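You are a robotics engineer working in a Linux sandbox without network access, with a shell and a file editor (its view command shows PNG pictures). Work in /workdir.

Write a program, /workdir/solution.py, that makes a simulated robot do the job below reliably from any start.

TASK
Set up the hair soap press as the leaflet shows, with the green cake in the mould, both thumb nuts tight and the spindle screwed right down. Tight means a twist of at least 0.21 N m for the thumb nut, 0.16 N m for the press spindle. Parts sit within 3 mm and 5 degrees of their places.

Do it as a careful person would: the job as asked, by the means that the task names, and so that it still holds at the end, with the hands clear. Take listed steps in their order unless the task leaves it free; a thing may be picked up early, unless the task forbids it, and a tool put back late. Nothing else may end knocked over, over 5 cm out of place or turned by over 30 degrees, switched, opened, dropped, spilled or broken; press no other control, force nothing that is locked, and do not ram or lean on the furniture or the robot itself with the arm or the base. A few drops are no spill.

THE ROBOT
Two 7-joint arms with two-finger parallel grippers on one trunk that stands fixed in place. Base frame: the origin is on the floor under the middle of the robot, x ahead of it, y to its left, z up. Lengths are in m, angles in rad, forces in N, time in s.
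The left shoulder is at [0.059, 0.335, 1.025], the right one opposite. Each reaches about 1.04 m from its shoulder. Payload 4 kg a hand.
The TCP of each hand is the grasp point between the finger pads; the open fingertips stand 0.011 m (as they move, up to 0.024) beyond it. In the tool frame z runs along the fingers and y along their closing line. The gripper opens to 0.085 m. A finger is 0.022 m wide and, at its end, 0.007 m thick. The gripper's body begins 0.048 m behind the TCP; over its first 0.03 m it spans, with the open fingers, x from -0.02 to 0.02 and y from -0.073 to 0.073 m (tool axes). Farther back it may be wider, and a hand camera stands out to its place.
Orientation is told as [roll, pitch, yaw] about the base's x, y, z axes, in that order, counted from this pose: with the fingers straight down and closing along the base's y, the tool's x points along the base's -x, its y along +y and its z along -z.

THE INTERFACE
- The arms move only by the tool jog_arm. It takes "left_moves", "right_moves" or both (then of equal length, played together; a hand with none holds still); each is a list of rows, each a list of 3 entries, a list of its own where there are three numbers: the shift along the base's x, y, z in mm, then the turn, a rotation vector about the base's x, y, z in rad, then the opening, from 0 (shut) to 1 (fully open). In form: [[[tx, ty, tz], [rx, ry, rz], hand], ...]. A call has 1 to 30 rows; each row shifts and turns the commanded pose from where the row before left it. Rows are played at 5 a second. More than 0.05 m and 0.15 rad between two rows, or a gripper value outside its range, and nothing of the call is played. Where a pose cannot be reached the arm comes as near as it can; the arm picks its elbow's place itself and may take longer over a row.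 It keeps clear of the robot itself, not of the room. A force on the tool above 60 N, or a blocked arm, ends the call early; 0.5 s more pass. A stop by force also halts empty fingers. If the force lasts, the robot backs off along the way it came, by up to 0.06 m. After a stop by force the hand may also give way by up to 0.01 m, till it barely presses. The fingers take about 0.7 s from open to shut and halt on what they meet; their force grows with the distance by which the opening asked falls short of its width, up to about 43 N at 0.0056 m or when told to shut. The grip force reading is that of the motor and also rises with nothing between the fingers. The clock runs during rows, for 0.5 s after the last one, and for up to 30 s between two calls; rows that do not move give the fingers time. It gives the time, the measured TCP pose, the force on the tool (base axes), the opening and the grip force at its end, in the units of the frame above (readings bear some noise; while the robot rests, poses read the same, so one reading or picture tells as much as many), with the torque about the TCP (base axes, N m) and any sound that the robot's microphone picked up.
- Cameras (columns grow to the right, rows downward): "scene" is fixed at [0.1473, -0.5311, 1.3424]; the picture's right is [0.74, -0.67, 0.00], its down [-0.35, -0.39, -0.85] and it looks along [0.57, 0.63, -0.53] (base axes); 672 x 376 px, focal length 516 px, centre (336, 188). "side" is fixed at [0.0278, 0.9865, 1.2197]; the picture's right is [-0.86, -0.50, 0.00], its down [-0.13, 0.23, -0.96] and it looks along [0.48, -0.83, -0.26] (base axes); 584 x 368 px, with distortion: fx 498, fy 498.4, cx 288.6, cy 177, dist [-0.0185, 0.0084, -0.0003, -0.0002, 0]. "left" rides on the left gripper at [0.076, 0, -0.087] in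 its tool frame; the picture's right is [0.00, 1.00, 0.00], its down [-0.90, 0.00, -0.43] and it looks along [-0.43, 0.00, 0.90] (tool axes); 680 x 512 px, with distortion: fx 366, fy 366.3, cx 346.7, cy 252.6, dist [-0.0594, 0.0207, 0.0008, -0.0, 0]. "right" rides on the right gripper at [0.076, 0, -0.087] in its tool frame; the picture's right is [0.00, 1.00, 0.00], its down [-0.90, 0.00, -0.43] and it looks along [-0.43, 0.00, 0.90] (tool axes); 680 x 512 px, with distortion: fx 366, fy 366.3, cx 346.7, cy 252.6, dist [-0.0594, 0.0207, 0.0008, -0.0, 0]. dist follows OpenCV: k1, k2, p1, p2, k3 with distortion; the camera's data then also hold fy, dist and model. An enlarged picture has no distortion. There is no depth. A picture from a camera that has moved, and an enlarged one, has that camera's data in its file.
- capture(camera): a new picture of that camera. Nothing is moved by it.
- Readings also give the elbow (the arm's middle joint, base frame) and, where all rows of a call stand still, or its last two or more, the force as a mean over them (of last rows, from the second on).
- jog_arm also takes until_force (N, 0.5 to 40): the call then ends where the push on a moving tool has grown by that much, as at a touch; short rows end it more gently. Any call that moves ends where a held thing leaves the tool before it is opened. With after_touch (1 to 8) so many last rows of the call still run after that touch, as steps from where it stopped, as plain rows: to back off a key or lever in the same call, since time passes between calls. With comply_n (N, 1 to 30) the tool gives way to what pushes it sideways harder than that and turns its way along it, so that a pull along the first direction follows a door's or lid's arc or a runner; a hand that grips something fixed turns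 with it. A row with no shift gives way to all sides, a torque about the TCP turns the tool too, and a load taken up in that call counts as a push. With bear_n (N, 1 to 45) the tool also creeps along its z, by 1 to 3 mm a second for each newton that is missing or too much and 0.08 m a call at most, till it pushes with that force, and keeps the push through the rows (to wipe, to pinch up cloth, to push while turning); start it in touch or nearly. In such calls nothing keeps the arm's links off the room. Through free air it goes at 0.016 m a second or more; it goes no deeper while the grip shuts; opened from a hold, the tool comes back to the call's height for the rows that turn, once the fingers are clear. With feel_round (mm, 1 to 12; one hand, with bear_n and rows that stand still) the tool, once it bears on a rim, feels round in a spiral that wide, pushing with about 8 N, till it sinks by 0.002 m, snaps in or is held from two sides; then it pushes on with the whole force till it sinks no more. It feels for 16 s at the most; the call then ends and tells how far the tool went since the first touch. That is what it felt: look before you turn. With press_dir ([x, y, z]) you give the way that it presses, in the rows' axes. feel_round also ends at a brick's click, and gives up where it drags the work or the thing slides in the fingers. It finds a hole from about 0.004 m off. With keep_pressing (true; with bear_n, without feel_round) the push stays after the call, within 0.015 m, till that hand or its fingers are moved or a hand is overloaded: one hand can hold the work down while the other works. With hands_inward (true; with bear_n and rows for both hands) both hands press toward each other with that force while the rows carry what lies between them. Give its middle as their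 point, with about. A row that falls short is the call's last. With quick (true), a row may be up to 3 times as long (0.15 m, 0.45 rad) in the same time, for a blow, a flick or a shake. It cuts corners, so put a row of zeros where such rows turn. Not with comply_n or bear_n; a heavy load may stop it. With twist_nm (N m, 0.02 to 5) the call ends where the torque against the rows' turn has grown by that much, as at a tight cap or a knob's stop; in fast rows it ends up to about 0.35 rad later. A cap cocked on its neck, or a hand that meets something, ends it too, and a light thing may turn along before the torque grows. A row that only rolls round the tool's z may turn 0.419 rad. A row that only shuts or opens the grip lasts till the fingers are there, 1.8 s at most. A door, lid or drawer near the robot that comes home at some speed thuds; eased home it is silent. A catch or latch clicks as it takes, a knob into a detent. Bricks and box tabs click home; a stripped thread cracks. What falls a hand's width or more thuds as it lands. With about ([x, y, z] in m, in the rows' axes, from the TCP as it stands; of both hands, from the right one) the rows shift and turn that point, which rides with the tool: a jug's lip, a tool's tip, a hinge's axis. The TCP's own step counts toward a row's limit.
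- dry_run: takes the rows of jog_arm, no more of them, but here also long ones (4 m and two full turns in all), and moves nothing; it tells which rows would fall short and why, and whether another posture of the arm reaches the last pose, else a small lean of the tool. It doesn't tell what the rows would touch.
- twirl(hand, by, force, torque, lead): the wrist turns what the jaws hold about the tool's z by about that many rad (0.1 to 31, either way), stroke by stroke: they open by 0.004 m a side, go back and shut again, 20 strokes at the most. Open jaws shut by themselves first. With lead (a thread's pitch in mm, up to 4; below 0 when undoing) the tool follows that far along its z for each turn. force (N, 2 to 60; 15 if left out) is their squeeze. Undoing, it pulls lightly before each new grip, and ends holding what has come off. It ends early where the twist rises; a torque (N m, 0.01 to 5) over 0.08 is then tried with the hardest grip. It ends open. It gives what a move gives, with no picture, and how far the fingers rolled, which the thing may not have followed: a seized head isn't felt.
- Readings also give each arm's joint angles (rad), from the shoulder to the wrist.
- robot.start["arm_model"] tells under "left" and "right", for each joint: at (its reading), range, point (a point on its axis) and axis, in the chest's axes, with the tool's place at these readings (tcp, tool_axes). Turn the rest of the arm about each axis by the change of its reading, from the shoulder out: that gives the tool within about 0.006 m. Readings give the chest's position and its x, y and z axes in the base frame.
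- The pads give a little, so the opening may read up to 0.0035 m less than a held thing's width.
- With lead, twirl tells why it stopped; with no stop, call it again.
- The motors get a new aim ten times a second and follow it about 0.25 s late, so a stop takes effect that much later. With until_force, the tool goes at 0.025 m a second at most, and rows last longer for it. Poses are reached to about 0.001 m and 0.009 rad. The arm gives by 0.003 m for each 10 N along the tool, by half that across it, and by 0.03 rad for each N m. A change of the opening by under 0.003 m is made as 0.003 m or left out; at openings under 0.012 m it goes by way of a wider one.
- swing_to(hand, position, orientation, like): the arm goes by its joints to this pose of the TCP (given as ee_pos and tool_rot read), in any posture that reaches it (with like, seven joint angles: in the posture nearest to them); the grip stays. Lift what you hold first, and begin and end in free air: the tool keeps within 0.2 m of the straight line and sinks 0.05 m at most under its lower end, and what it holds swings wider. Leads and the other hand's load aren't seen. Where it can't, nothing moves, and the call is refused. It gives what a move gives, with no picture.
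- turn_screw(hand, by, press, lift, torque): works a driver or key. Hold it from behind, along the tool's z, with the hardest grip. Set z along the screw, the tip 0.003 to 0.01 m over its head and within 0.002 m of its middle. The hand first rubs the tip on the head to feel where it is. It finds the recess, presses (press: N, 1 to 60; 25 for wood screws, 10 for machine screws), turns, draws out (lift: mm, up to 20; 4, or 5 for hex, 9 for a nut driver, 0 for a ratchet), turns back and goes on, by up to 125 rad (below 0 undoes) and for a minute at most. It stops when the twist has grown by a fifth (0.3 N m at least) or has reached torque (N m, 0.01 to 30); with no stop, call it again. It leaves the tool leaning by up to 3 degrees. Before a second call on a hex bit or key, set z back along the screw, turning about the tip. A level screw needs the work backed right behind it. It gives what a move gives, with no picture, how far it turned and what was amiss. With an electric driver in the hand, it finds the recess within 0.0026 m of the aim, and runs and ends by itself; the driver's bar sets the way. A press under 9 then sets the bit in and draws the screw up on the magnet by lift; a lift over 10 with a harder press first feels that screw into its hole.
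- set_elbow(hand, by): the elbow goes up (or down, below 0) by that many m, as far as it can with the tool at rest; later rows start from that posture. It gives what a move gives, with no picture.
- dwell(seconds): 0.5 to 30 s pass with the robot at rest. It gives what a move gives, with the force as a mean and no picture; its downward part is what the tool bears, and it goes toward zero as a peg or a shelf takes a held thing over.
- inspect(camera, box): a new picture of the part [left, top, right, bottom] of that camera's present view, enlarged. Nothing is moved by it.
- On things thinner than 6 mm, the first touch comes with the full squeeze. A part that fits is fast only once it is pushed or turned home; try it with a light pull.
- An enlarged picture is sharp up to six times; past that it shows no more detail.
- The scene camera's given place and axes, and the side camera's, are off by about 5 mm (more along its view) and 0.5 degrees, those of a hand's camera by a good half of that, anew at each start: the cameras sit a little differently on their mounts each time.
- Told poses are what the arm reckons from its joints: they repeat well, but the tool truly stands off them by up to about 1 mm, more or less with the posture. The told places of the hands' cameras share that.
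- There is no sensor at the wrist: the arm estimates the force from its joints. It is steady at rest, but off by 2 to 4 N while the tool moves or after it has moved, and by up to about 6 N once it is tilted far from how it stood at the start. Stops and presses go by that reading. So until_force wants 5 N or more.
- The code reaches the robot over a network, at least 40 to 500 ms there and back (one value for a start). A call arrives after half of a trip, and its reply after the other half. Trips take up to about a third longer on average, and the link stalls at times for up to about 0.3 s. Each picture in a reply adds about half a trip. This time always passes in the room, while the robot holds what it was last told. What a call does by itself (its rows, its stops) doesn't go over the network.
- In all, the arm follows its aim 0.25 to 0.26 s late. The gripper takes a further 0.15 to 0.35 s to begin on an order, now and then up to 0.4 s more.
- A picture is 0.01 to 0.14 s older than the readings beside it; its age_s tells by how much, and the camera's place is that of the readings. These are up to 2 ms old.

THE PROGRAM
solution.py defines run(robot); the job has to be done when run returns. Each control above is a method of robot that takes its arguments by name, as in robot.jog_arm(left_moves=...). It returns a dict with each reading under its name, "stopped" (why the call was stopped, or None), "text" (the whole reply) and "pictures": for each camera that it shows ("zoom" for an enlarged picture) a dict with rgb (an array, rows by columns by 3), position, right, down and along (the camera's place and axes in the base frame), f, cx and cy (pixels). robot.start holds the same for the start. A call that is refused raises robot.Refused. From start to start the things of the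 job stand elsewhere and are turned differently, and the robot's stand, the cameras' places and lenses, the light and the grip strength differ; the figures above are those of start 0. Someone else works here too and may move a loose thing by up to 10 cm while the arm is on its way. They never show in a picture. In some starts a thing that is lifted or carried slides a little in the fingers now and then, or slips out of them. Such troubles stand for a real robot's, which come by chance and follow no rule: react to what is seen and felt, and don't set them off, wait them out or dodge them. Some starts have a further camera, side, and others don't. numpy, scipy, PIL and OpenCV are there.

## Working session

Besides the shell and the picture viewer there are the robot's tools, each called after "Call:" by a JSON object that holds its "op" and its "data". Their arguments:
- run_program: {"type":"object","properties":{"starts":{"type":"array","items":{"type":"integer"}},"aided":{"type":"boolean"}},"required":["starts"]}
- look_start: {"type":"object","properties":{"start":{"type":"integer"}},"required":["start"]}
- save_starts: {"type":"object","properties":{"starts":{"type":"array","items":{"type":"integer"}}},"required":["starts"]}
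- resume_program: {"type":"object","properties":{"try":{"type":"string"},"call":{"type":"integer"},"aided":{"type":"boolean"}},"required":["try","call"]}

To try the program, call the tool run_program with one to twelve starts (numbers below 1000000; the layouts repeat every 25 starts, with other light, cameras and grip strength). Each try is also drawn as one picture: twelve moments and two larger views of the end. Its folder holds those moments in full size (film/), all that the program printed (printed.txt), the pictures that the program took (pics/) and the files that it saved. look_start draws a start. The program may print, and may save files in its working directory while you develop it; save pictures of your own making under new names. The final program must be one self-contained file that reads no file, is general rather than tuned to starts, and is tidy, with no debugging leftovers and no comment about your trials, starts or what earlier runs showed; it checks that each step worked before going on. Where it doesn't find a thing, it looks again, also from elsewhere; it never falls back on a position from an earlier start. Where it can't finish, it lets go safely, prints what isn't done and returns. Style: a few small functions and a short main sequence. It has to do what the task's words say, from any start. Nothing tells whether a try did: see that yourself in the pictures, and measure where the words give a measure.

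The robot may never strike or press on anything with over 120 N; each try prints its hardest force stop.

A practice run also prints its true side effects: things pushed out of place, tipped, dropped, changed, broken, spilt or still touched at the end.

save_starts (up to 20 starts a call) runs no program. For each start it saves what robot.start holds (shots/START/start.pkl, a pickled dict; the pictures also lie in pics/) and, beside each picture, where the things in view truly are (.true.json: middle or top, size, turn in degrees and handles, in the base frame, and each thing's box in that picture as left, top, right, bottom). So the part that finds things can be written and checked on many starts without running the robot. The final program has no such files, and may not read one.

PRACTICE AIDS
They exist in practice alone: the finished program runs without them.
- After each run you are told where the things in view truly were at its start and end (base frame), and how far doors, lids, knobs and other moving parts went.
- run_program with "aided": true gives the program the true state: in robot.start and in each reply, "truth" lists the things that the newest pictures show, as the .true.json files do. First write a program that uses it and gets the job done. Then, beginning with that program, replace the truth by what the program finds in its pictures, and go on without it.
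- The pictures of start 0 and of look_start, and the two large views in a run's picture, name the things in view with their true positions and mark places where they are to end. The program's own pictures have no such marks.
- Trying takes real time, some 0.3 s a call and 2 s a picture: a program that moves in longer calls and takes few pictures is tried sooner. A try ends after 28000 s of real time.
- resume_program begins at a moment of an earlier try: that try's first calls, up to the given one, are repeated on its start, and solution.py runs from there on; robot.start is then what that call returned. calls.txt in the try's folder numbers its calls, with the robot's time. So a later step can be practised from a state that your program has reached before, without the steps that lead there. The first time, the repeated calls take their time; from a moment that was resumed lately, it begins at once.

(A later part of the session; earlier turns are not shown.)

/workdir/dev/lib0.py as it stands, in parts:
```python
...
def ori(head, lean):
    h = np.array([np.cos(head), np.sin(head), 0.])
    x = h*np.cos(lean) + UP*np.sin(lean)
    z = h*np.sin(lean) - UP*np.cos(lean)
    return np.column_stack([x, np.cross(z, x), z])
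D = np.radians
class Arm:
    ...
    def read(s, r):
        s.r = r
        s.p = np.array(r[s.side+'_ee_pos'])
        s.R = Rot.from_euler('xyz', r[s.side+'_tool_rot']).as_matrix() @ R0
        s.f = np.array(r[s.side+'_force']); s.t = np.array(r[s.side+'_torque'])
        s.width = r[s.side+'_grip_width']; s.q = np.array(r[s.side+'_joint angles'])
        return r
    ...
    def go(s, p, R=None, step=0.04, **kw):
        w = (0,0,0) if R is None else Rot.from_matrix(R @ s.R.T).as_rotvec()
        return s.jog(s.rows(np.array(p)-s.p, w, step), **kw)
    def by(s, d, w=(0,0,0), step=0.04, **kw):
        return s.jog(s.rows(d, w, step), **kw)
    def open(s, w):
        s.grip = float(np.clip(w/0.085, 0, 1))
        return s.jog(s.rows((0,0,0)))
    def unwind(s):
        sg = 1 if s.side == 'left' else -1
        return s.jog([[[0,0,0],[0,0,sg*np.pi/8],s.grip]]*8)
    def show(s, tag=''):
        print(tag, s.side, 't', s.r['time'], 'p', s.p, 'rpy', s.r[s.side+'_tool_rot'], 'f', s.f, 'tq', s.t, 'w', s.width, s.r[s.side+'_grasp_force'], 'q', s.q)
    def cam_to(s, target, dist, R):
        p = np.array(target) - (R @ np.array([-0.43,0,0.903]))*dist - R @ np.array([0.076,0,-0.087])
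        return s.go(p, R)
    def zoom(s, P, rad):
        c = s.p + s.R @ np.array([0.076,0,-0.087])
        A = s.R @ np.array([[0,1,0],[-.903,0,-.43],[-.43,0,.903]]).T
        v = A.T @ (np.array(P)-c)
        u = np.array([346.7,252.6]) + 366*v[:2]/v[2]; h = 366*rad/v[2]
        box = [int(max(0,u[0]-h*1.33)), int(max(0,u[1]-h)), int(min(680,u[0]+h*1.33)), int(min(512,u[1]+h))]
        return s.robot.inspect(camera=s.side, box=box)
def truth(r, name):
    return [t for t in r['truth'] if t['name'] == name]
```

View /workdir/pics/a.png

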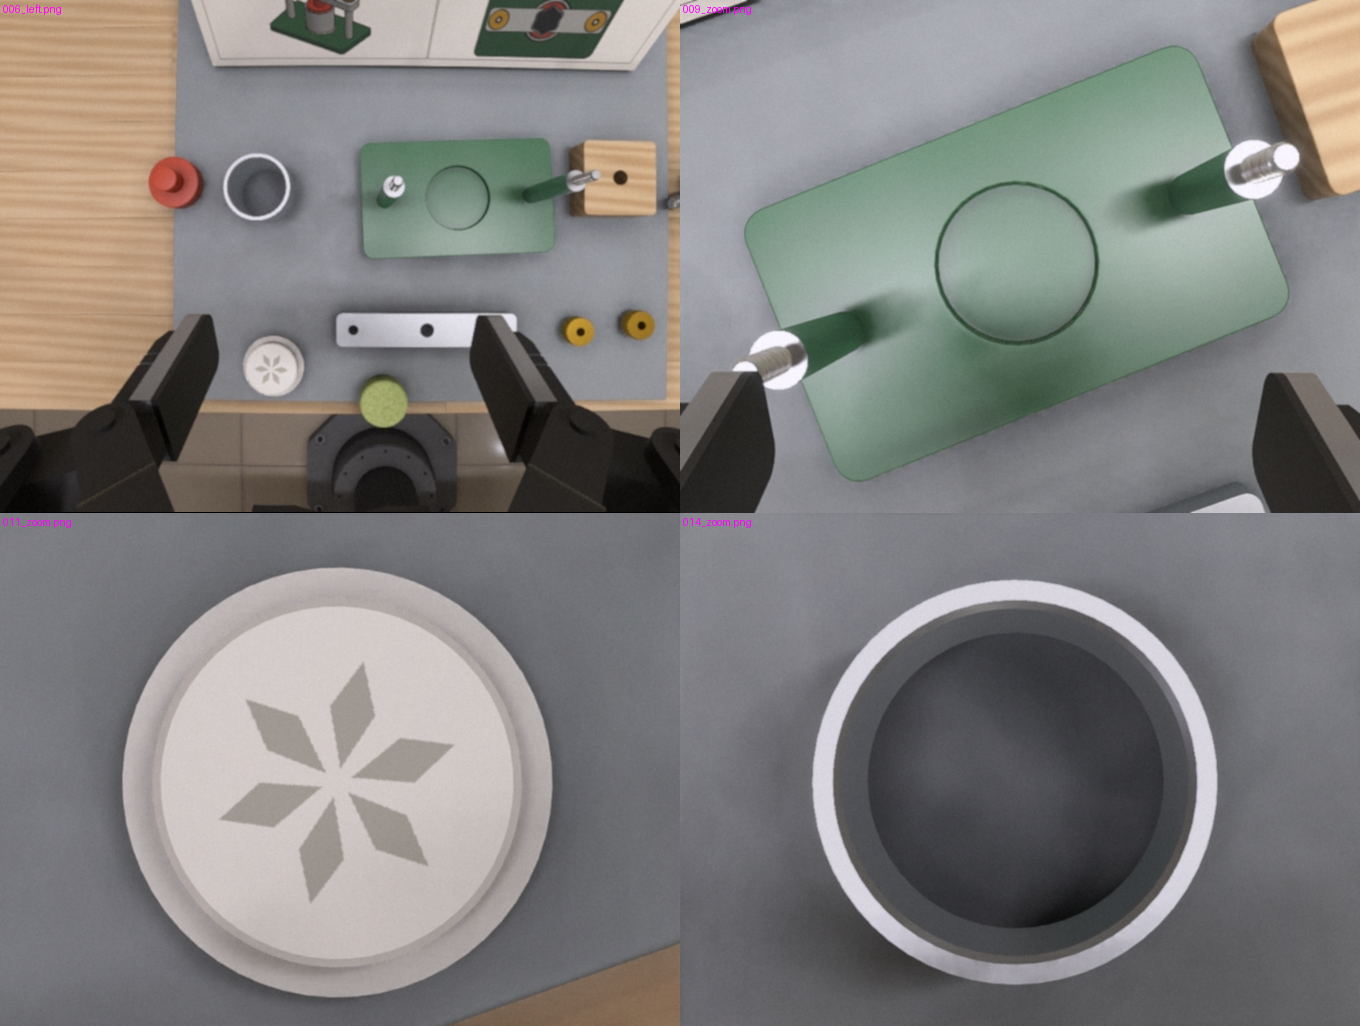

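View /workdir/pics/b.png

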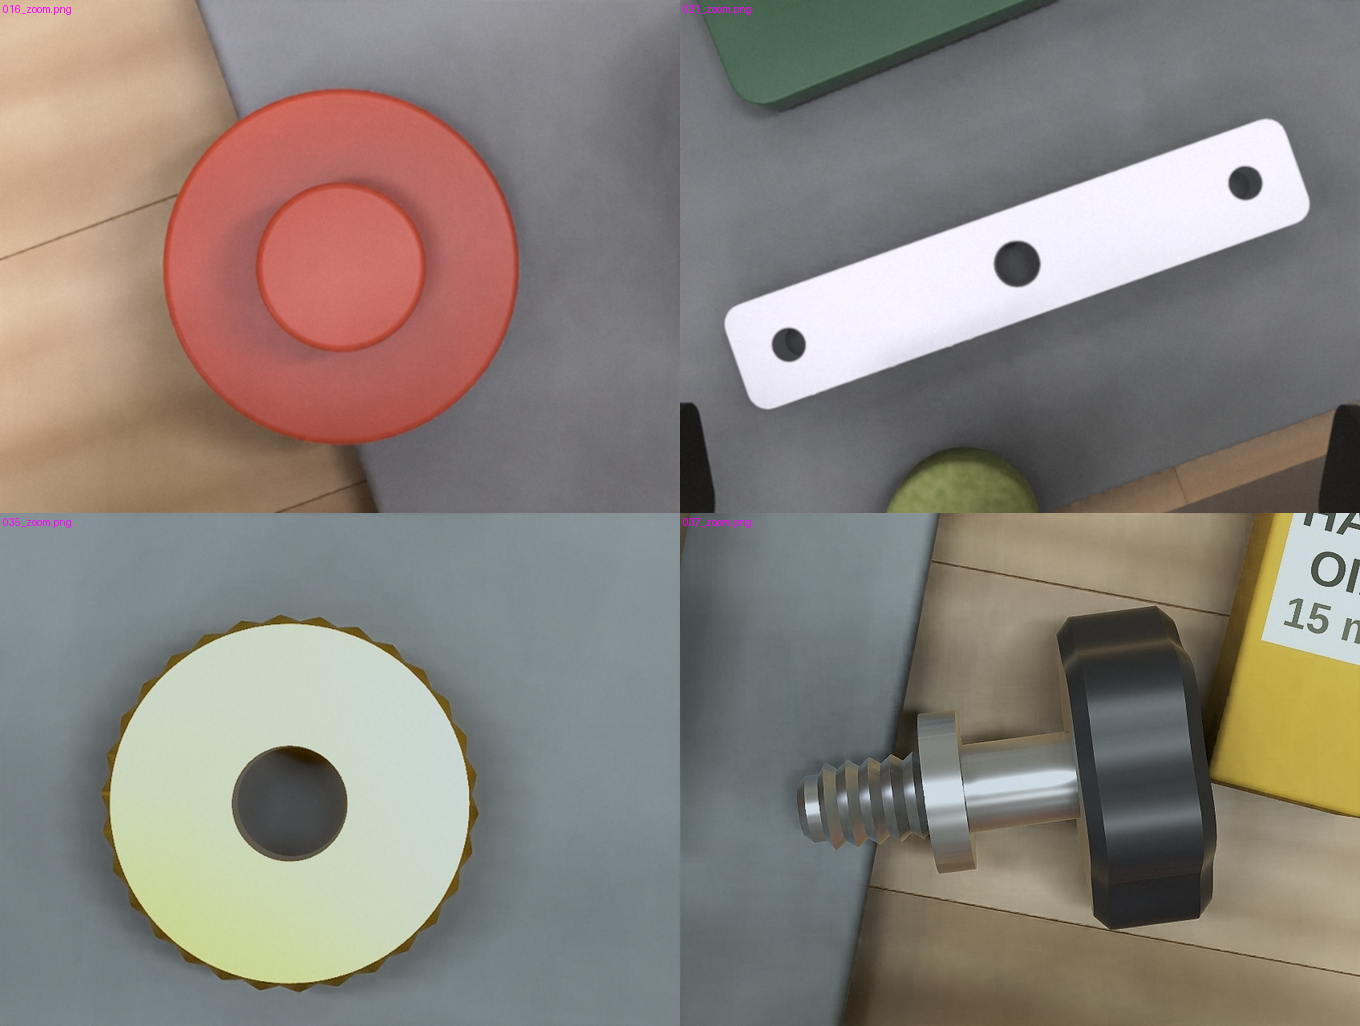

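View /workdir/pics/c.png

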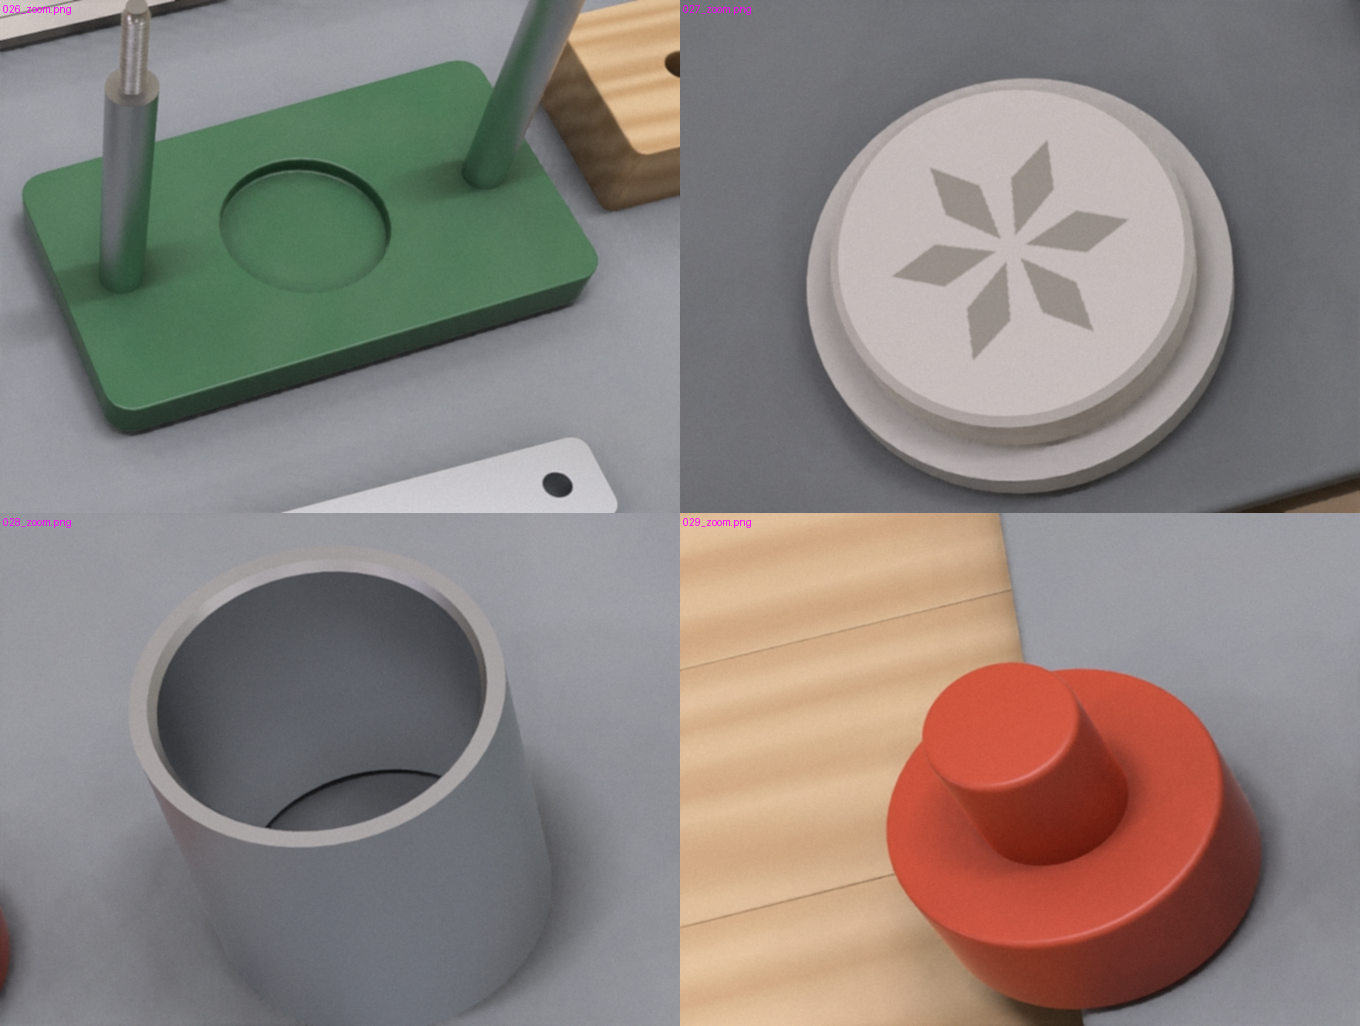

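```bash
cd /workdir; cat > dev/e2.py <<'EOF'
def run(robot):
    L, Rr = Arm(robot,'left'), Arm(robot,'right')
    Rr.unwind(); L.unwind(); L.go([0.45,0.35,1.05], ori(0,D(25)))
    b=truth(robot.start,'press base')[0]; c=np.array(b['centre']); a=D(b['yaw'])
    u=np.array([np.cos(a),np.sin(a),0]); 
    if u[1]>0: u=-u
    post=c+0.07*u
    for lean in (0,):
      for z in (0.86,0.89,0.92):
        for x in (0.68,0.70,0.72):
            print(z,x, robot.dry_run(right_moves=[[list(map(float,(np.array([x,-0.05,z])-Rr.p)*1000)),[0,0,0],1.0]])['text'][:300])
    R=ori(D(10),D(20))
    Rr.go([post[0]-0.02,post[1],0.93],R); Rr.open(0.04)
    Rr.go([post[0],post[1],0.80],R); Rr.show('at post')
    Rr.open(0); Rr.read(robot.dwell(seconds=1)); Rr.show('grip')
    Rr.by([0,0,0.02]); Rr.read(robot.dwell(seconds=1)); Rr.show('lift')
    r=robot.capture(camera='scene'); print(truth(r,'press base'))
    Rr.by([0,0,-0.02]); Rr.read(robot.dwell(seconds=1)); Rr.show('down')
    for k in range(4):
        Rr.by([-0.02,0,0],step=0.005); Rr.show('drag')
        r=robot.capture(camera='scene'); print(truth(r,'press base'))
    Rr.open(0.04); Rr.by([0,0,0.12])
    r=robot.capture(camera='scene'); print(truth(r,'press base'))
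EOF
cat dev/lib0.py dev/e2.py > solution.py
```

```text
(no output)
```

Call:
{"op": "run_program", "data": {"starts": [3], "aided": true}}

```text
start 3: the program ran to its end; ended at 39 s after 33 calls; force stops 0; side effects: none; picture: runs/004_start3/film.png
truly, at the start (base frame, m): press base middle [0.706, 0.02, 0.808], turned -91.0 degrees; flower die middle [0.565, 0.211, 0.763], turned 158.0 degrees; mould ring middle [0.713, 0.175, 0.776], turned -91.0 degrees; soap cake middle [0.647, 0.216, 0.765], turned -2.0 degrees; press piston middle [0.751, 0.276, 0.769], turned -109.0 degrees; press bridge middle [0.548, 0.016, 0.761], turned -85.0 degrees; thumb nut middle [0.539, -0.137, 0.761], turned 124.0 degrees; thumb nut middle [0.657, -0.187, 0.761], turned 72.0 degrees; press spindle middle [0.747, -0.258, 0.759], turned -75.0 degrees; shampoo bar middle [0.638, -0.29, 0.755], turned -94.0 degrees; parts stand middle [0.724, -0.16, 0.766], turned -91.0 degrees; green mailer left inner wall middle [0.658, -0.401, 0.746], turned to 0.0 degrees (shut 90.0, open 0.0); hair oil carton middle [0.758, -0.291, 0.756], turned -84.0 degrees; green mailer left wall top middle [0.658, -0.435, 0.746], turned to 0.0 degrees (shut 90.0, open 0.0); green mailer left front ear middle [0.572, -0.48, 0.746], turned to -0.0 degrees (shut 90.0, open 0.0); green mailer left outer wall middle [0.658, -0.47, 0.746], turned to -0.0 degrees (shut 90.0, open 0.0)
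truly, at the end (base frame, m): press base middle [0.659, 0.017, 0.808], turned -117.0 degrees; flower die middle [0.565, 0.211, 0.763], turned 158.0 degrees; mould ring middle [0.713, 0.175, 0.776], turned -91.0 degrees; soap cake middle [0.647, 0.216, 0.765], turned -2.0 degrees; press piston middle [0.751, 0.276, 0.769], turned -109.0 degrees; press bridge middle [0.548, 0.016, 0.761], turned -85.0 degrees; thumb nut middle [0.539, -0.137, 0.761], turned 124.0 degrees; thumb nut middle [0.657, -0.187, 0.761], turned 72.0 degrees; press spindle middle [0.747, -0.258, 0.759], turned -75.0 degrees; parts stand middle [0.724, -0.16, 0.766], turned -91.0 degrees; work board middle [0.771, 0.019, 0.749], turned -91.0 degrees; shampoo bar middle [0.638, -0.29, 0.755], turned -94.0 degrees; leaflet middle [0.935, 0.017, 0.887], turned -91.0 degrees; hair oil carton middle [0.758, -0.291, 0.756], turned -84.0 degrees; green mailer left inner wall middle [0.658, -0.401, 0.746], turned to 0.0 degrees (shut 90.0, open 0.0); green mailer left wall top middle [0.658, -0.435, 0.746], turned to 0.0 degrees (shut 90.0, open 0.0)
truly, parts that move: green mailer left inner wall turns from 90 (shut) to 0 (open) degrees: 0 at the start, 0 to 0 on the way, 0 at the end; green mailer left wall top turns from 90 (shut) to 0 (open) degrees: 0 at the start, 0 to 0 on the way, 0 at the end; green mailer left front ear turns from 90 (shut) to 0 (open) degrees: -0 at the start, -0 to -0 on the way, -0 at the end; green mailer left outer wall turns from 90 (shut) to 0 (open) degrees: -0 at the start, -0 to -0 on the way, -0 at the end
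 its end (1 is at the shoulder); short by 0.012 m and 0.0 rad; no clear posture reaches the last pose from here; it does with the tool turned by [0.192, -0.192, 0.0] rad about the base axes)
at post right t 16.2 p [ 0.7051 -0.0502  0.8003] rpy [0.0, 0.347, -2.967] f [-0.5 -0.9  0.3] tq [ 0.32 -0.1   0.12] w 0.0405 0.1 q [ 0.913  1.162  1.077  1.251 -1.138  0.951  0.382]
grip right t 19.6 p [ 0.7048 -0.0503  0.8003] rpy [0.0, 0.347, -2.969] f [ 0.3 -2.5  0.5] tq [0.36 0.   0.11] w 0.016 26.0 q [ 0.915  1.162  1.077  1.253 -1.138  0.951  0.382]
lift right t 22.7 p [ 0.7021 -0.0541  0.807 ] rpy [0.007, 0.338, -2.964] f [  0.   -0.9 -17.3] tq [-1.06 -0.05 -0.1 ] w 0.0163 25.9 q [ 0.915  1.147  1.079  1.255 -1.114  0.965  0.377]
[{'name': 'press base', 'centre': [0.703, 0.018, 0.812], 'size': [0.184, 0.11, 0.108], 'yaw': -90.0, 'tilt': 3, 'foot_top_z': [0.753, 0.871]}]
down right t 26.2 p [ 0.7054 -0.0524  0.8026] rpy [0.005, 0.349, -2.967] f [ 1.2 -4.4 -9.4] tq [0.08 0.21 0.22] w 0.0156 26.1 q [ 0.915  1.161  1.084  1.253 -1.134  0.955  0.38 ]
drag right t 27.8 p [ 0.6869 -0.0507  0.8036] rpy [0.0, 0.354, -2.974] f [  3.8  -2.3 -10.4] tq [ 0.32 -0.04 -0.26] w 0.016 26.0 q [ 0.956  1.131  1.075  1.335 -1.141  0.915  0.407]
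[{'name': 'press base', 'centre': [0.694, 0.019, 0.808], 'size': [0.184, 0.11, 0.108], 'yaw': -95.0, 'tilt': 0, 'foot_top_z': [0.754, 0.863]}]
drag right t 29.8 p [ 0.6652 -0.0501  0.8033] rpy [0.002, 0.351, -2.967] f [ 1.8 -2.7 -8.7] tq [ 0.28 -0.01 -0.12] w 0.016 25.9 q [ 0.997  1.103  1.072  1.414 -1.148  0.887  0.442]
[{'name': 'press base', 'centre': [0.682, 0.018, 0.808], 'size': [0.184, 0.11, 0.108], 'yaw': -103.0, 'tilt': 0, 'foot_top_z': [0.754, 0.862]}]
drag right t 32.0 p [ 0.646  -0.0488  0.804 ] rpy [-0.004, 0.353, -2.97] f [ 4.2 -0.8 -9.8] tq [ 0.4  -0.02 -0.07] w 0.016 26.1 q [ 1.042  1.084  1.086  1.487 -1.175  0.869  0.473]
[{'name': 'press base', 'centre': [0.671, 0.018, 0.808], 'size': [0.184, 0.11, 0.108], 'yaw': -110.0, 'tilt': 0, 'foot_top_z': [0.754, 0.862]}]
drag right t 34.0 p [ 0.6261 -0.0463  0.8045] rpy [-0.005, 0.354, -2.969] f [ 4.8  2.6 -7.2] tq [ 0.16  0.12 -0.07] w 0.016 25.8 q [ 1.082  1.056  1.079  1.559 -1.182  0.836  0.496]
[{'name': 'press base', 'centre': [0.66, 0.017, 0.808], 'size': [0.184, 0.11, 0.108], 'yaw': -117.0, 'tilt': 0, 'foot_top_z': [0.754, 0.862]}]
[{'name': 'press base', 'centre': [0.659, 0.017, 0.808], 'size': [0.184, 0.11, 0.108], 'yaw': -117.0, 'tilt': 0, 'foot_top_z': [0.754, 0.862]}]
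```

```bash
cd /workdir; cat runs/004*/printed.txt
```

```text
0.86 0.68 every row is in reach
0.86 0.7 every row is in reach
0.86 0.72 every row is in reach
0.89 0.68 every row is in reach
0.89 0.7 every row is in reach
0.89 0.72 every row is in reach
0.92 0.68 every row is in reach
0.92 0.7 every row is in reach
0.92 0.72 right hand would fall short: row 1 (row 1: joint 4 at its end (1 is at the shoulder); short by 0.012 m and 0.0 rad; no clear posture reaches the last pose from here; it does with the tool turned by [0.192, -0.192, 0.0] rad about the base axes)
at post right t 16.2 p [ 0.7051 -0.0502  0.8003] rpy [0.0, 0.347, -2.967] f [-0.5 -0.9  0.3] tq [ 0.32 -0.1   0.12] w 0.0405 0.1 q [ 0.913  1.162  1.077  1.251 -1.138  0.951  0.382]
grip right t 19.6 p [ 0.7048 -0.0503  0.8003] rpy [0.0, 0.347, -2.969] f [ 0.3 -2.5  0.5] tq [0.36 0.   0.11] w 0.016 26.0 q [ 0.915  1.162  1.077  1.253 -1.138  0.951  0.382]
lift right t 22.7 p [ 0.7021 -0.0541  0.807 ] rpy [0.007, 0.338, -2.964] f [  0.   -0.9 -17.3] tq [-1.06 -0.05 -0.1 ] w 0.0163 25.9 q [ 0.915  1.147  1.079  1.255 -1.114  0.965  0.377]
[{'name': 'press base', 'centre': [0.703, 0.018, 0.812], 'size': [0.184, 0.11, 0.108], 'yaw': -90.0, 'tilt': 3, 'foot_top_z': [0.753, 0.871]}]
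down right t 26.2 p [ 0.7054 -0.0524  0.8026] rpy [0.005, 0.349, -2.967] f [ 1.2 -4.4 -9.4] tq [0.08 0.21 0.22] w 0.0156 26.1 q [ 0.915  1.161  1.084  1.253 -1.134  0.955  0.38 ]
drag right t 27.8 p [ 0.6869 -0.0507  0.8036] rpy [0.0, 0.354, -2.974] f [  3.8  -2.3 -10.4] tq [ 0.32 -0.04 -0.26] w 0.016 26.0 q [ 0.956  1.131  1.075  1.335 -1.141  0.915  0.407]
[{'name': 'press base', 'centre': [0.694, 0.019, 0.808], 'size': [0.184, 0.11, 0.108], 'yaw': -95.0, 'tilt': 0, 'foot_top_z': [0.754, 0.863]}]
drag right t 29.8 p [ 0.6652 -0.0501  0.8033] rpy [0.002, 0.351, -2.967] f [ 1.8 -2.7 -8.7] tq [ 0.28 -0.01 -0.12] w 0.016 25.9 q [ 0.997  1.103  1.072  1.414 -1.148  0.887  0.442]
[{'name': 'press base', 'centre': [0.682, 0.018, 0.808], 'size': [0.184, 0.11, 0.108], 'yaw': -103.0, 'tilt': 0, 'foot_top_z': [0.754, 0.862]}]
drag right t 32.0 p [ 0.646  -0.0488  0.804 ] rpy [-0.004, 0.353, -2.97] f [ 4.2 -0.8 -9.8] tq [ 0.4  -0.02 -0.07] w 0.016 26.1 q [ 1.042  1.084  1.086  1.487 -1.175  0.869  0.473]
[{'name': 'press base', 'centre': [0.671, 0.018, 0.808], 'size': [0.184, 0.11, 0.108], 'yaw': -110.0, 'tilt': 0, 'foot_top_z': [0.754, 0.862]}]
drag right t 34.0 p [ 0.6261 -0.0463  0.8045] rpy [-0.005, 0.354, -2.969] f [ 4.8  2.6 -7.2] tq [ 0.16  0.12 -0.07] w 0.016 25.8 q [ 1.082  1.056  1.079  1.559 -1.182  0.836  0.496]
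[{'name': 'press base', 'centre': [0.66, 0.017, 0.808], 'size': [0.184, 0.11, 0.108], 'yaw': -117.0, 'tilt': 0, 'foot_top_z': [0.754, 0.862]}]
[{'name': 'press base', 'centre': [0.659, 0.017, 0.808], 'size': [0.184, 0.11, 0.108], 'yaw': -117.0, 'tilt': 0, 'foot_top_z': [0.754, 0.862]}]
```

```bash
cd /workdir; tail -8 runs/004*/calls.txt; cat > dev/e2.py <<'EOF'
def run(robot):
    Rr = Arm(robot,'right'); Rr.grip=0
    Rr.show()
    Rr.by([-0.0,0.0,-0.003])
    Rr.by([0.0,0.09,0],step=0.005); Rr.show('drag')
    r=robot.capture(camera='scene'); print(truth(r,'press base'))
    Rr.open(0.04); Rr.by([0,0,0.12])
    r=robot.capture(camera='scene'); print(truth(r,'press base'))
EOF
cat dev/lib0.py dev/e2.py > solution.py
```

```text
26 30.2 s capture
27 32.0 s jog_arm
28 32.2 s capture
29 34.0 s jog_arm
30 34.3 s capture
31 36.9 s jog_arm
32 38.3 s jog_arm
33 38.6 s capture
```

Call:
{"op": "resume_program", "data": {"try": "004_start3", "call": 29, "aided": true}}

```text
start 3: the program ran to its end; ended at 44 s after 6 calls; force stops 0; side effects: none; picture: runs/005_start3/film.png
truly, at the start (base frame, m): press base middle [0.706, 0.02, 0.808], turned -91.0 degrees; flower die middle [0.565, 0.211, 0.763], turned 158.0 degrees; mould ring middle [0.713, 0.175, 0.776], turned -91.0 degrees; soap cake middle [0.647, 0.216, 0.765], turned -2.0 degrees; press piston middle [0.751, 0.276, 0.769], turned -109.0 degrees; press bridge middle [0.548, 0.016, 0.761], turned -85.0 degrees; thumb nut middle [0.539, -0.137, 0.761], turned 124.0 degrees; thumb nut middle [0.657, -0.187, 0.761], turned 72.0 degrees; press spindle middle [0.747, -0.258, 0.759], turned -75.0 degrees; shampoo bar middle [0.638, -0.29, 0.755], turned -94.0 degrees; parts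 stand middle [0.724, -0.16, 0.766], turned -91.0 degrees; green mailer left inner wall middle [0.658, -0.401, 0.746], turned to 0.0 degrees (shut 90.0, open 0.0); hair oil carton middle [0.758, -0.291, 0.756], turned -84.0 degrees; green mailer left wall top middle [0.658, -0.435, 0.746], turned to 0.0 degrees (shut 90.0, open 0.0); green mailer left front ear middle [0.572, -0.48, 0.746], turned to -0.0 degrees (shut 90.0, open 0.0); green mailer left outer wall middle [0.658, -0.47, 0.746], turned to -0.0 degrees (shut 90.0, open 0.0)
truly, at the end (base frame, m): press base middle [0.669, 0.086, 0.808], turned -129.0 degrees; flower die middle [0.565, 0.211, 0.763], turned 158.0 degrees; mould ring middle [0.727, 0.195, 0.776], turned -97.0 degrees; soap cake middle [0.647, 0.216, 0.765], turned -2.0 degrees; press piston middle [0.751, 0.276, 0.769], turned -109.0 degrees; press bridge middle [0.548, 0.016, 0.761], turned -85.0 degrees; thumb nut middle [0.539, -0.137, 0.761], turned 124.0 degrees; thumb nut middle [0.657, -0.187, 0.761], turned 72.0 degrees; press spindle middle [0.747, -0.258, 0.759], turned -75.0 degrees; work board middle [0.771, 0.019, 0.749], turned -91.0 degrees; parts stand middle [0.724, -0.16, 0.766], turned -91.0 degrees; leaflet middle [0.935, 0.017, 0.887], turned -91.0 degrees; shampoo bar middle [0.638, -0.29, 0.755], turned -94.0 degrees; hair oil carton middle [0.758, -0.291, 0.756], turned -84.0 degrees
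truly, parts that move: green mailer left inner wall turns from 90 (shut) to 0 (open) degrees: 0 at the start, 0 to 0 on the way, 0 at the end; green mailer left wall top turns from 90 (shut) to 0 (open) degrees: 0 at the start, 0 to 0 on the way, 0 at the end; green mailer left front ear turns from 90 (shut) to 0 (open) degrees: -0 at the start, -0 to -0 on the way, -0 at the end; green mailer left outer wall turns from 90 (shut) to 0 (open) degrees: -0 at the start, -0 to -0 on the way, -0 at the end
 right t 34.0 p [ 0.6257 -0.0463  0.8044] rpy [-0.005, 0.354, -2.969] f [ 4.8  2.6 -7.2] tq [ 0.16  0.12 -0.07] w 0.016 26.3 q [ 1.082  1.056  1.079  1.559 -1.182  0.836  0.496]
drag right t 39.4 p [0.6245 0.0317 0.8037] rpy [0.009, 0.344, -2.979] f [ -4.2 -13.    1.1] tq [ 0.21  0.09 -0.06] w 0.016 25.5 q [ 1.159  1.143  1.122  1.36  -1.098  0.929  0.208]
[{'name': 'press base', 'centre': [0.669, 0.086, 0.808], 'size': [0.184, 0.11, 0.108], 'yaw': -129.0, 'tilt': 0, 'foot_top_z': [0.754, 0.862]}]
[{'name': 'press base', 'centre': [0.669, 0.086, 0.808], 'size': [0.184, 0.11, 0.108], 'yaw': -129.0, 'tilt': 0, 'foot_top_z': [0.754, 0.862]}]
```

View /workdir/runs/005_start3/film.png

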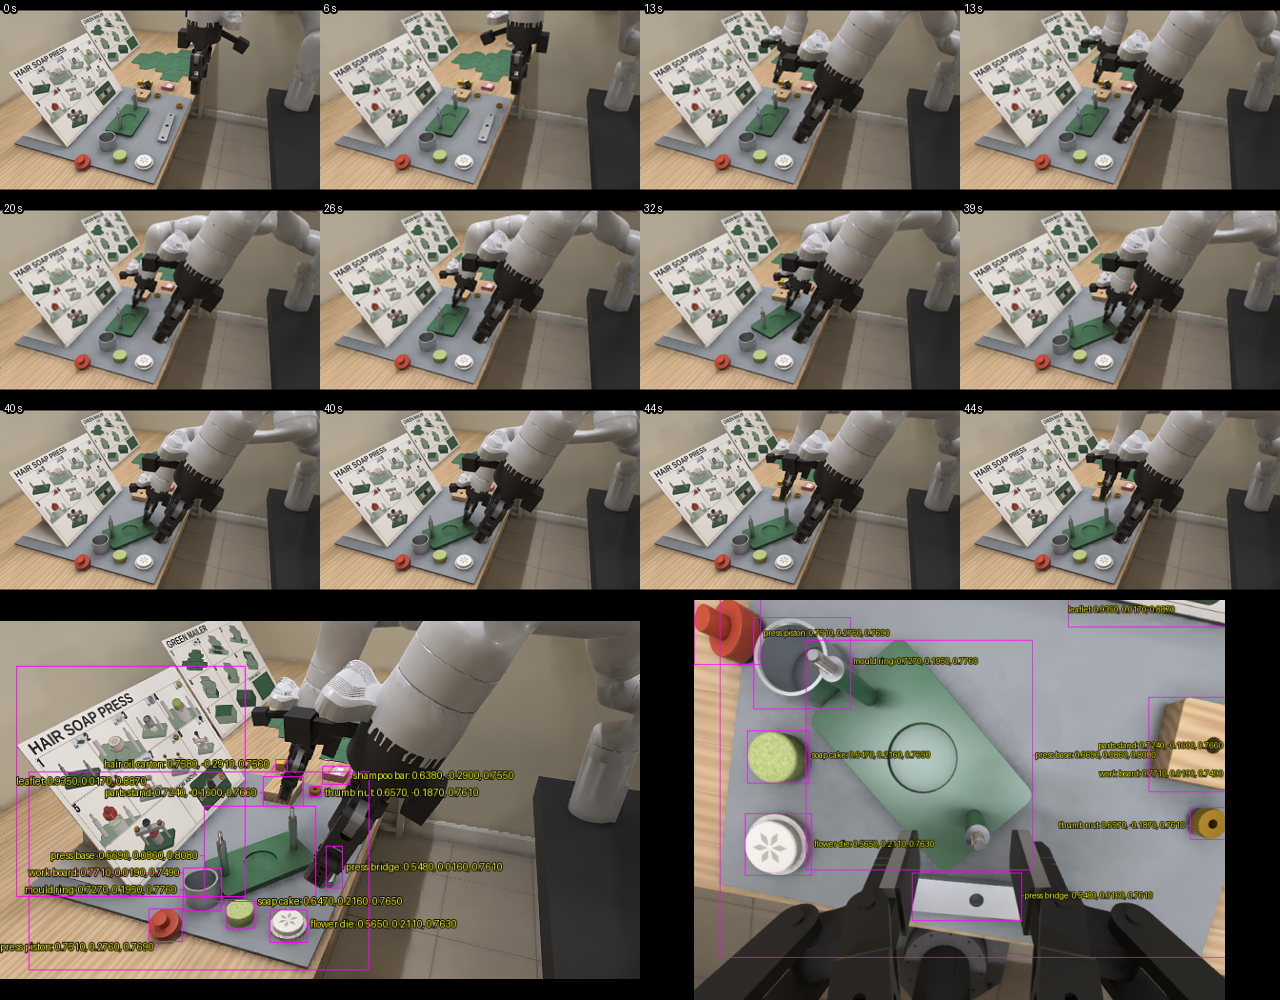

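```bash
cd /workdir; cat > dev/e3.py <<'EOF'
def run(robot):
    L, Rr = Arm(robot,'left'), Arm(robot,'right')
    data=[]; T={}
    def note(r):
        for t in r.get('truth',[]): T[(t['name'],tuple(np.round(t['centre'],2)))]=t
    note(robot.start)
    def keep(tag,a,r):
        note(r)
        p=dict(list(r['pictures'].values())[0]); p['rgb']=cv2.imencode('.png',p['rgb'])[1]
        data.append(dict(tag=tag,side=a.side,pic=p,p=a.p,R=a.R,q=a.q,w=a.width))
    Rr.unwind(); L.unwind()
    for k,(x,lean,y) in enumerate(((0.45,45,0.2),(0.60,25.5,0.17))):
        for a,sg in ((L,1),(Rr,-1)):
            R=ori(0,D(lean)); a.go(np.array([x,sg*y,1.13])-R@np.array([0.076,0,-0.087]),R)
        for a in (L,Rr): keep(f'survey{k}',a,robot.capture(camera=a.side))
    park={'left':[0.45,0.35,1.05],'right':[0.45,-0.35,1.05]}
    get=lambda n:[t for t in T.values() if t['name']==n]
    b=np.array(get('press base')[0]['centre']); b[2]=0.79
    for a,o,sg,names in ((L,Rr,-1,('flower die','mould ring','soap cake','press piston','press bridge')),(Rr,L,1,('thumb nut','press spindle','press bridge'))):
        o.go(park[o.side],ori(0,D(25)))
        for h,lean,d in ((80,25,0.28),(60,50,0.3),(25,25,0.26),(25,55,0.3),(-15,45,0.3)):
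            a.cam_to(b,d,ori(D(h*sg),D(lean)))
            keep('base',a,a.zoom(b,0.10))
        for n in names:
            for t in get(n):
                c=np.array(t['centre'])
                a.go([a.p[0],a.p[1],max(a.p[2],0.93)])
                for h,lean,d in ((15,25,0.26),(25,50,0.28)):
                    a.cam_to(c,d,ori(D(h*sg),D(lean)))
                    keep(n,a,a.zoom(c,0.08 if n=='press bridge' else 0.045))
    pickle.dump(dict(data=data,truth=list(T.values())),open('data.pkl','wb'))
    print(len(data))
EOF
cat dev/lib0.py dev/e3.py > solution.py
```

```text
(no output)
```

Call:
{"op": "run_program", "data": {"starts": [0,4], "aided": true}}

```text
start 0: the program ran to its end; ended at 131 s after 77 calls; force stops 0; side effects: none; picture: runs/006_start0/film.png
truly, at the start (base frame, m): press base middle [0.714, -0.005, 0.808], turned -88.0 degrees; flower die middle [0.552, 0.172, 0.763], turned 88.0 degrees; mould ring middle [0.719, 0.179, 0.776], turned -90.0 degrees; soap cake middle [0.52, 0.066, 0.765], turned -153.0 degrees; press piston middle [0.729, 0.267, 0.77], turned -54.0 degrees; press bridge middle [0.588, 0.024, 0.761], turned -90.0 degrees; thumb nut middle [0.585, -0.125, 0.761], turned -5.0 degrees; thumb nut middle [0.591, -0.186, 0.761], turned 134.0 degrees; press spindle middle [0.717, -0.242, 0.766], turned -162.0 degrees; shampoo bar middle [0.638, -0.29, 0.755], turned -94.0 degrees
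truly, at the end (base frame, m): press base middle [0.714, -0.005, 0.808], turned -88.0 degrees; flower die middle [0.552, 0.172, 0.763], turned 88.0 degrees; mould ring middle [0.719, 0.179, 0.776], turned -90.0 degrees; soap cake middle [0.52, 0.066, 0.765], turned -153.0 degrees; press piston middle [0.729, 0.267, 0.77], turned -54.0 degrees; press bridge middle [0.588, 0.024, 0.761], turned -90.0 degrees; thumb nut middle [0.585, -0.125, 0.761], turned -5.0 degrees; thumb nut middle [0.591, -0.186, 0.761], turned 134.0 degrees; press spindle middle [0.717, -0.242, 0.766], turned -162.0 degrees; parts stand middle [0.732, -0.156, 0.766], turned -90.0 degrees; work board middle [0.778, 0.023, 0.749], turned -90.0 degrees; shampoo bar middle [0.638, -0.29, 0.755], turned -94.0 degrees; hair oil carton middle [0.758, -0.285, 0.756], turned -94.0 degrees; leaflet middle [0.942, 0.022, 0.887], turned -90.0 degrees; green mailer left inner wall middle [0.658, -0.401, 0.746], turned to 0.0 degrees (shut 90.0, open 0.0)
truly, parts that move: green mailer left inner wall turns from 90 (shut) to 0 (open) degrees: 0 at the start, 0 to 0 on the way, 0 at the end; green mailer left front ear turns from 90 (shut) to 0 (open) degrees: -0 at the start, -0 to -0 on the way, -0 at the end; green mailer left wall top turns from 90 (shut) to 0 (open) degrees: 0 at the start, 0 to 0 on the way, 0 at the end; green mailer left outer wall turns from 90 (shut) to 0 (open) degrees: -0 at the start, -0 to -0 on the way, -0 at the end; green mailer front wall turns from 90 (shut) to 0 (open) degrees: 0 at the start, 0 to 0 on the way, 0 at the end; green mailer left back ear turns from 90 (shut) to 0 (open) degrees: 0 at the start, 0 to 0 on the way, 0 at the end
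32

start 4: the program ran to its end; ended at 110 s after 77 calls; force stops 0; side effects: none; picture: runs/006_start4/film.png
truly, at the start (base frame, m): press base middle [0.718, 0.137, 0.808], turned -89.0 degrees; flower die middle [0.543, 0.358, 0.763], turned 19.0 degrees; mould ring middle [0.72, 0.292, 0.776], turned -89.0 degrees; soap cake middle [0.654, 0.39, 0.764], turned -166.0 degrees; press piston middle [0.743, 0.399, 0.767], turned -88.0 degrees; press bridge middle [0.594, 0.134, 0.761], turned -89.0 degrees; thumb nut middle [0.606, -0.006, 0.761], turned -52.0 degrees; thumb nut middle [0.667, -0.053, 0.761], turned -148.0 degrees; press spindle middle [0.737, -0.111, 0.775], turned -22.0 degrees; shampoo bar middle [0.638, -0.19, 0.755], turned -94.0 degrees; parts stand middle [0.742, -0.043, 0.766], turned -89.0 degrees; green mailer left inner wall middle [0.658, -0.301, 0.746], turned to 0.0 degrees (shut 90.0, open 0.0); hair oil carton middle [0.758, -0.185, 0.756], turned -94.0 degrees; green mailer left front ear middle [0.571, -0.38, 0.746], turned to -0.0 degrees (shut 90.0, open 0.0); green mailer left wall top middle [0.658, -0.335, 0.746], turned to 0.0 degrees (shut 90.0, open 0.0)
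truly, at the end (base frame, m): press base middle [0.718, 0.137, 0.808], turned -89.0 degrees; flower die middle [0.543, 0.358, 0.763], turned 19.0 degrees; mould ring middle [0.72, 0.292, 0.776], turned -89.0 degrees; soap cake middle [0.654, 0.39, 0.764], turned -166.0 degrees; press piston middle [0.743, 0.399, 0.767], turned -88.0 degrees; press bridge middle [0.594, 0.134, 0.761], turned -89.0 degrees; thumb nut middle [0.606, -0.006, 0.761], turned -52.0 degrees; thumb nut middle [0.667, -0.053, 0.761], turned -148.0 degrees; press spindle middle [0.737, -0.111, 0.775], turned -22.0 degrees; parts stand middle [0.742, -0.043, 0.766], turned -89.0 degrees; work board middle [0.783, 0.138, 0.749], turned -89.0 degrees; shampoo bar middle [0.638, -0.19, 0.755], turned -94.0 degrees; hair oil carton middle [0.758, -0.185, 0.756], turned -94.0 degrees; leaflet middle [0.947, 0.141, 0.887], turned -89.0 degrees; green mailer left inner wall middle [0.658, -0.301, 0.746], turned to 0.0 degrees (shut 90.0, open 0.0)
truly, parts that move: green mailer left inner wall turns from 90 (shut) to 0 (open) degrees: 0 at the start, 0 to 0 on the way, 0 at the end; green mailer left front ear turns from 90 (shut) to 0 (open) degrees: -0 at the start, -0 to -0 on the way, -0 at the end; green mailer left wall top turns from 90 (shut) to 0 (open) degrees: 0 at the start, 0 to 0 on the way, 0 at the end; green mailer left outer wall turns from 90 (shut) to 0 (open) degrees: -0 at the start, -0 to -0 on the way, -0 at the end; green mailer front wall turns from 90 (shut) to 0 (open) degrees: 0 at the start, 0 to 0 on the way, 0 at the end; green mailer left back ear turns from 90 (shut) to 0 (open) degrees: 0 at the start, 0 to 0 on the way, 0 at the end
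32
```

```bash
cd /workdir; ls runs runs/006*; du -sh runs/*; df -h . | tail -1
```

```text
runs:
002_start0
003_start0
004_start3
005_start3
006_start0
006_start4

runs/006_start0:
calls.txt
data.pkl
film
film.png
pics
printed.txt
solution.py

runs/006_start4:
calls.txt
data.pkl
film
film.png
pics
printed.txt
solution.py
8.8M	runs/002_start0
13M	runs/003_start0
8.7M	runs/004_start3
5.2M	runs/005_start3
32M	runs/006_start0
34M	runs/006_start4
/dev/vda        252G  1.5G   80G   2% /
```

```bash
cd /workdir; cat > dev/vis0.py <<'EOF'
import numpy as np, cv2, pickle
from scipy.spatial.transform import Rotation as Rot
from scipy.optimize import least_squares
np.set_printoptions(precision=4, suppress=True, linewidth=160)
def load(run):
    d=pickle.load(open(f'/workdir/runs/{run}/data.pkl','rb'))
    for e in d['data']: e['pic']['rgb']=cv2.imdecode(e['pic']['rgb'],1)
    return d
class View:
    def __init__(s,e):
        p=e['pic']; s.e=e; s.rgb=p['rgb']; s.f=p['f']; s.c0=np.array([p['cx'],p['cy']])-0.5
        s.A0=Rot.from_matrix(np.array([p['right'],p['down'],p['along']]).T).as_matrix(); s.o0=np.array(p['position'])
        s.img=cv2.GaussianBlur(s.rgb.astype(np.float32),(0,0),1.0); s.mount(np.zeros(6))
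    def mount(s,m):
        s.o=s.o0+s.A0@m[:3]; s.A=s.A0@Rot.from_rotvec(m[3:]).as_matrix()
    def proj(s,P):
        v=(P-s.o)@s.A
        return s.c0+s.f*v[:,:2]/v[:,2:], v[:,2]
    def edges(s,P,T,rng):
        u,z=s.proj(P); t=s.proj(P+1e-4*T)[0]-u; t/=np.linalg.norm(t,axis=1,keepdims=True)+1e-12
        n=np.c_[-t[:,1],t[:,0]]; L=max(2.5,rng*s.f/np.median(z)); k=np.arange(-np.ceil(L)-1,np.ceil(L)+1.1,0.5)
        prof=0
        for a in (-2,0,2):
            q=(u+a*t)[:,None]+k[None,:,None]*n[:,None]
            prof=prof+cv2.remap(s.img,q.astype(np.float32),None,cv2.INTER_LINEAR,borderMode=cv2.BORDER_REPLICATE)/3
        g=np.linalg.norm(prof[:,2:]-prof[:,:-2],axis=2); k=k[1:-1]
        pk=np.zeros_like(g,bool); pk[:,1:-1]=(g[:,1:-1]>=g[:,2:])&(g[:,1:-1]>g[:,:-2])
        sc=pk*np.sqrt(g)*np.exp(-0.5*(k/L)**2*2); i=np.clip(sc.argmax(1),1,len(k)-2); j=np.arange(len(P))
        a,b,c=g[j,i-1],g[j,i],g[j,i+1]; off=k[i]+0.5*np.clip(0.5*(a-c)/(a-2*b+c-1e-9),-.5,.5)
        ok=(b>2.5)&(sc.max(1)>0)&(u>4).all(1)&(u<np.array(s.rgb.shape[1::-1])-4).all(1)
        return u+off[:,None]*n,n,ok
def circ(r,z,x=0,n=60):
    a=np.linspace(0,2*np.pi,n,endpoint=False)
    return np.c_[x+r*np.cos(a),r*np.sin(a),np.full(n,z)],np.c_[-np.sin(a),np.cos(a),0*a]
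def rect(l,w,z,c=0.012):
    P=[];T=[]
    for sg in (1,-1):
        for x in np.linspace(-l/2+c,l/2-c,30): P.append([x,sg*w/2,z]);T.append([1,0,0])
        for y in np.linspace(-w/2+c,w/2-c,15): P.append([sg*l/2,y,z]);T.append([0,1,0])
    return np.array(P),np.array(T,float)
def hidden(P,o,solids):
    d=o-P; h=np.zeros(len(P),bool); e=3e-4
    for x,r,z0,z1 in solids:
        t0=(z0+e-P[:,2])/d[:,2]; t1=(z1-e-P[:,2])/d[:,2]; lo=np.maximum(np.minimum(t0,t1),0); hi=np.maximum(t0,t1)
        q=P[:,:2]-[x,0]; t=np.clip(-(q*d[:,:2]).sum(1)/(d[:,:2]**2).sum(1),lo,np.maximum(hi,lo))
        h|=(hi>lo)&(np.linalg.norm(q+t[:,None]*d[:,:2],axis=1)<r-e)
    return h
def fit(views,x0,model,rngs,setm=None,prior=None):
    """model(x)->R,p,curves,solids"""
    x=np.array(x0,float)
    for rng in rngs:
        if setm: setm(x)
        R,p,cs,sol=model(x); P=np.vstack([c[0] for c in cs]);T=np.vstack([c[1] for c in cs]); M=[]
        for v in views:
            u,n,ok=v.edges(P@R.T+p,T@R.T,rng); ok&=~hidden(P,(v.o-p)@R,sol); M.append((u,n,ok))
        def res(x):
            if setm: setm(x)
            R,p,cs,sol=model(x); W=np.vstack([c[0] for c in cs])@R.T+p; out=[]
            for v,(u,n,ok) in zip(views,M):
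                w,z=v.proj(W[ok]); out.append(((w-u[ok])*n[ok]).sum(1)*z/v.f*1000)
            if prior: out.append(prior(x))
            return np.concatenate(out)
        r=least_squares(res,x,loss='cauchy',f_scale=rng*250,x_scale=1e-3,max_nfev=15); x=r.x
    return x,r.fun
def draw(v,R,p,cs,sol):
    im=v.rgb.copy()
    for P,T in cs:
        u,z=v.proj(P[~hidden(P,(v.o-p)@R,sol)]@R.T+p)
        for a in u: cv2.circle(im,tuple(int(k) for k in np.round(a*16)),14,(255,0,255),-1,cv2.LINE_AA,4)
    return im
def save(ims,name,cols=2,sc=1):
    ims=[cv2.resize(cv2.copyMakeBorder(i,0,max(0,520-i.shape[0]),0,max(0,690-i.shape[1]),0)[:520,:690],None,fx=sc,fy=sc,interpolation=cv2.INTER_AREA) for i in ims]
    while len(ims)%cols: ims.append(ims[0]*0)
    cv2.imwrite(name,np.vstack([np.hstack(ims[i:i+cols]) for i in range(0,len(ims),cols)])[...,::-1])
EOF
cat > dev/dims.py <<'EOF'
from vis0 import *
for run in ('006_start0','006_start4'):
  d=load(run); tb=[t for t in d['truth'] if t['name']=='press base'][0]
  for side in ('left','right'):
    V=[View(e) for e in d['data'] if e['tag']=='base' and e['side']==side]
    def model(x,free=False):
        l,w,h,rr,zs,rs=x[10:16] if len(x)>10 else (.184,.11,.014,.0305,.086,.008)
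        cs=[rect(l,w,h),circ(rr,h)]+[circ(rs,zs,s*.07,24) for s in (1,-1)]
        return Rot.from_rotvec([0,0,x[3]]).as_matrix(),x[:3],cs,[(s*.07,r,0,z) for s in (1,-1) for r,z in ((rs,zs),(.004,.108))]
    def setm(x):
        for v in V: v.mount(x[4:10])
    x=np.r_[tb['centre'][:2],.754,np.radians(tb['yaw']),np.zeros(6)]
    x,r=fit(V,x,model,(.008,.006,.004,.003,.002),setm)
    x,r=fit(V,np.r_[x,.184,.11,.014,.0305,.086,.008],model,(.004,.002,.002,.001,.001),setm,lambda x:[(x[12]-.014)*1e4])
    print(run,side,tb['centre'],x[:4],'mount',x[4:10]*1000,'dims',x[10:]*1000,np.median(abs(r)))
    if run=='006_start0' and side=='left': save([draw(v,*model(x)) for v in V[:4]],'/workdir/pics/a.png')
EOF
cd dev; python3 dims.py
```

```text
006_start0 left [0.714, -0.005, 0.808] [ 0.7139 -0.0057  0.7535 -1.5345] mount [ 0.9684 -1.5148 -0.3039 -1.7362 -2.8241 -0.5734] dims [182.8464 110.5313  14.      30.9108  85.8986   8.0289] 0.09771396139083817
006_start0 right [0.714, -0.005, 0.808] [ 0.7137 -0.0064  0.7534 -1.5451] mount [ 1.0094 -2.548   1.5635 -2.7884 12.1203  8.2221] dims [183.1195 109.2967  14.      30.8715  85.4481   7.981 ] 0.16013797747143815
006_start4 left [0.718, 0.137, 0.808] [ 0.7198  0.1368  0.7548 -1.5634] mount [-1.0592 -1.9889  2.5938  3.0177  5.583  17.5191] dims [182.3358 108.6084  14.      30.4603  83.8115   8.0318] 0.2170691146748768
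006_start4 right [0.718, 0.137, 0.808] [ 0.7187  0.1375  0.7529 -1.5488] mount [-0.363  -3.8847 -5.6902 -5.362  -3.598  -1.371 ] dims [182.9308 109.4141  14.      30.923   85.6585   7.9954] 0.15764485631501846
```

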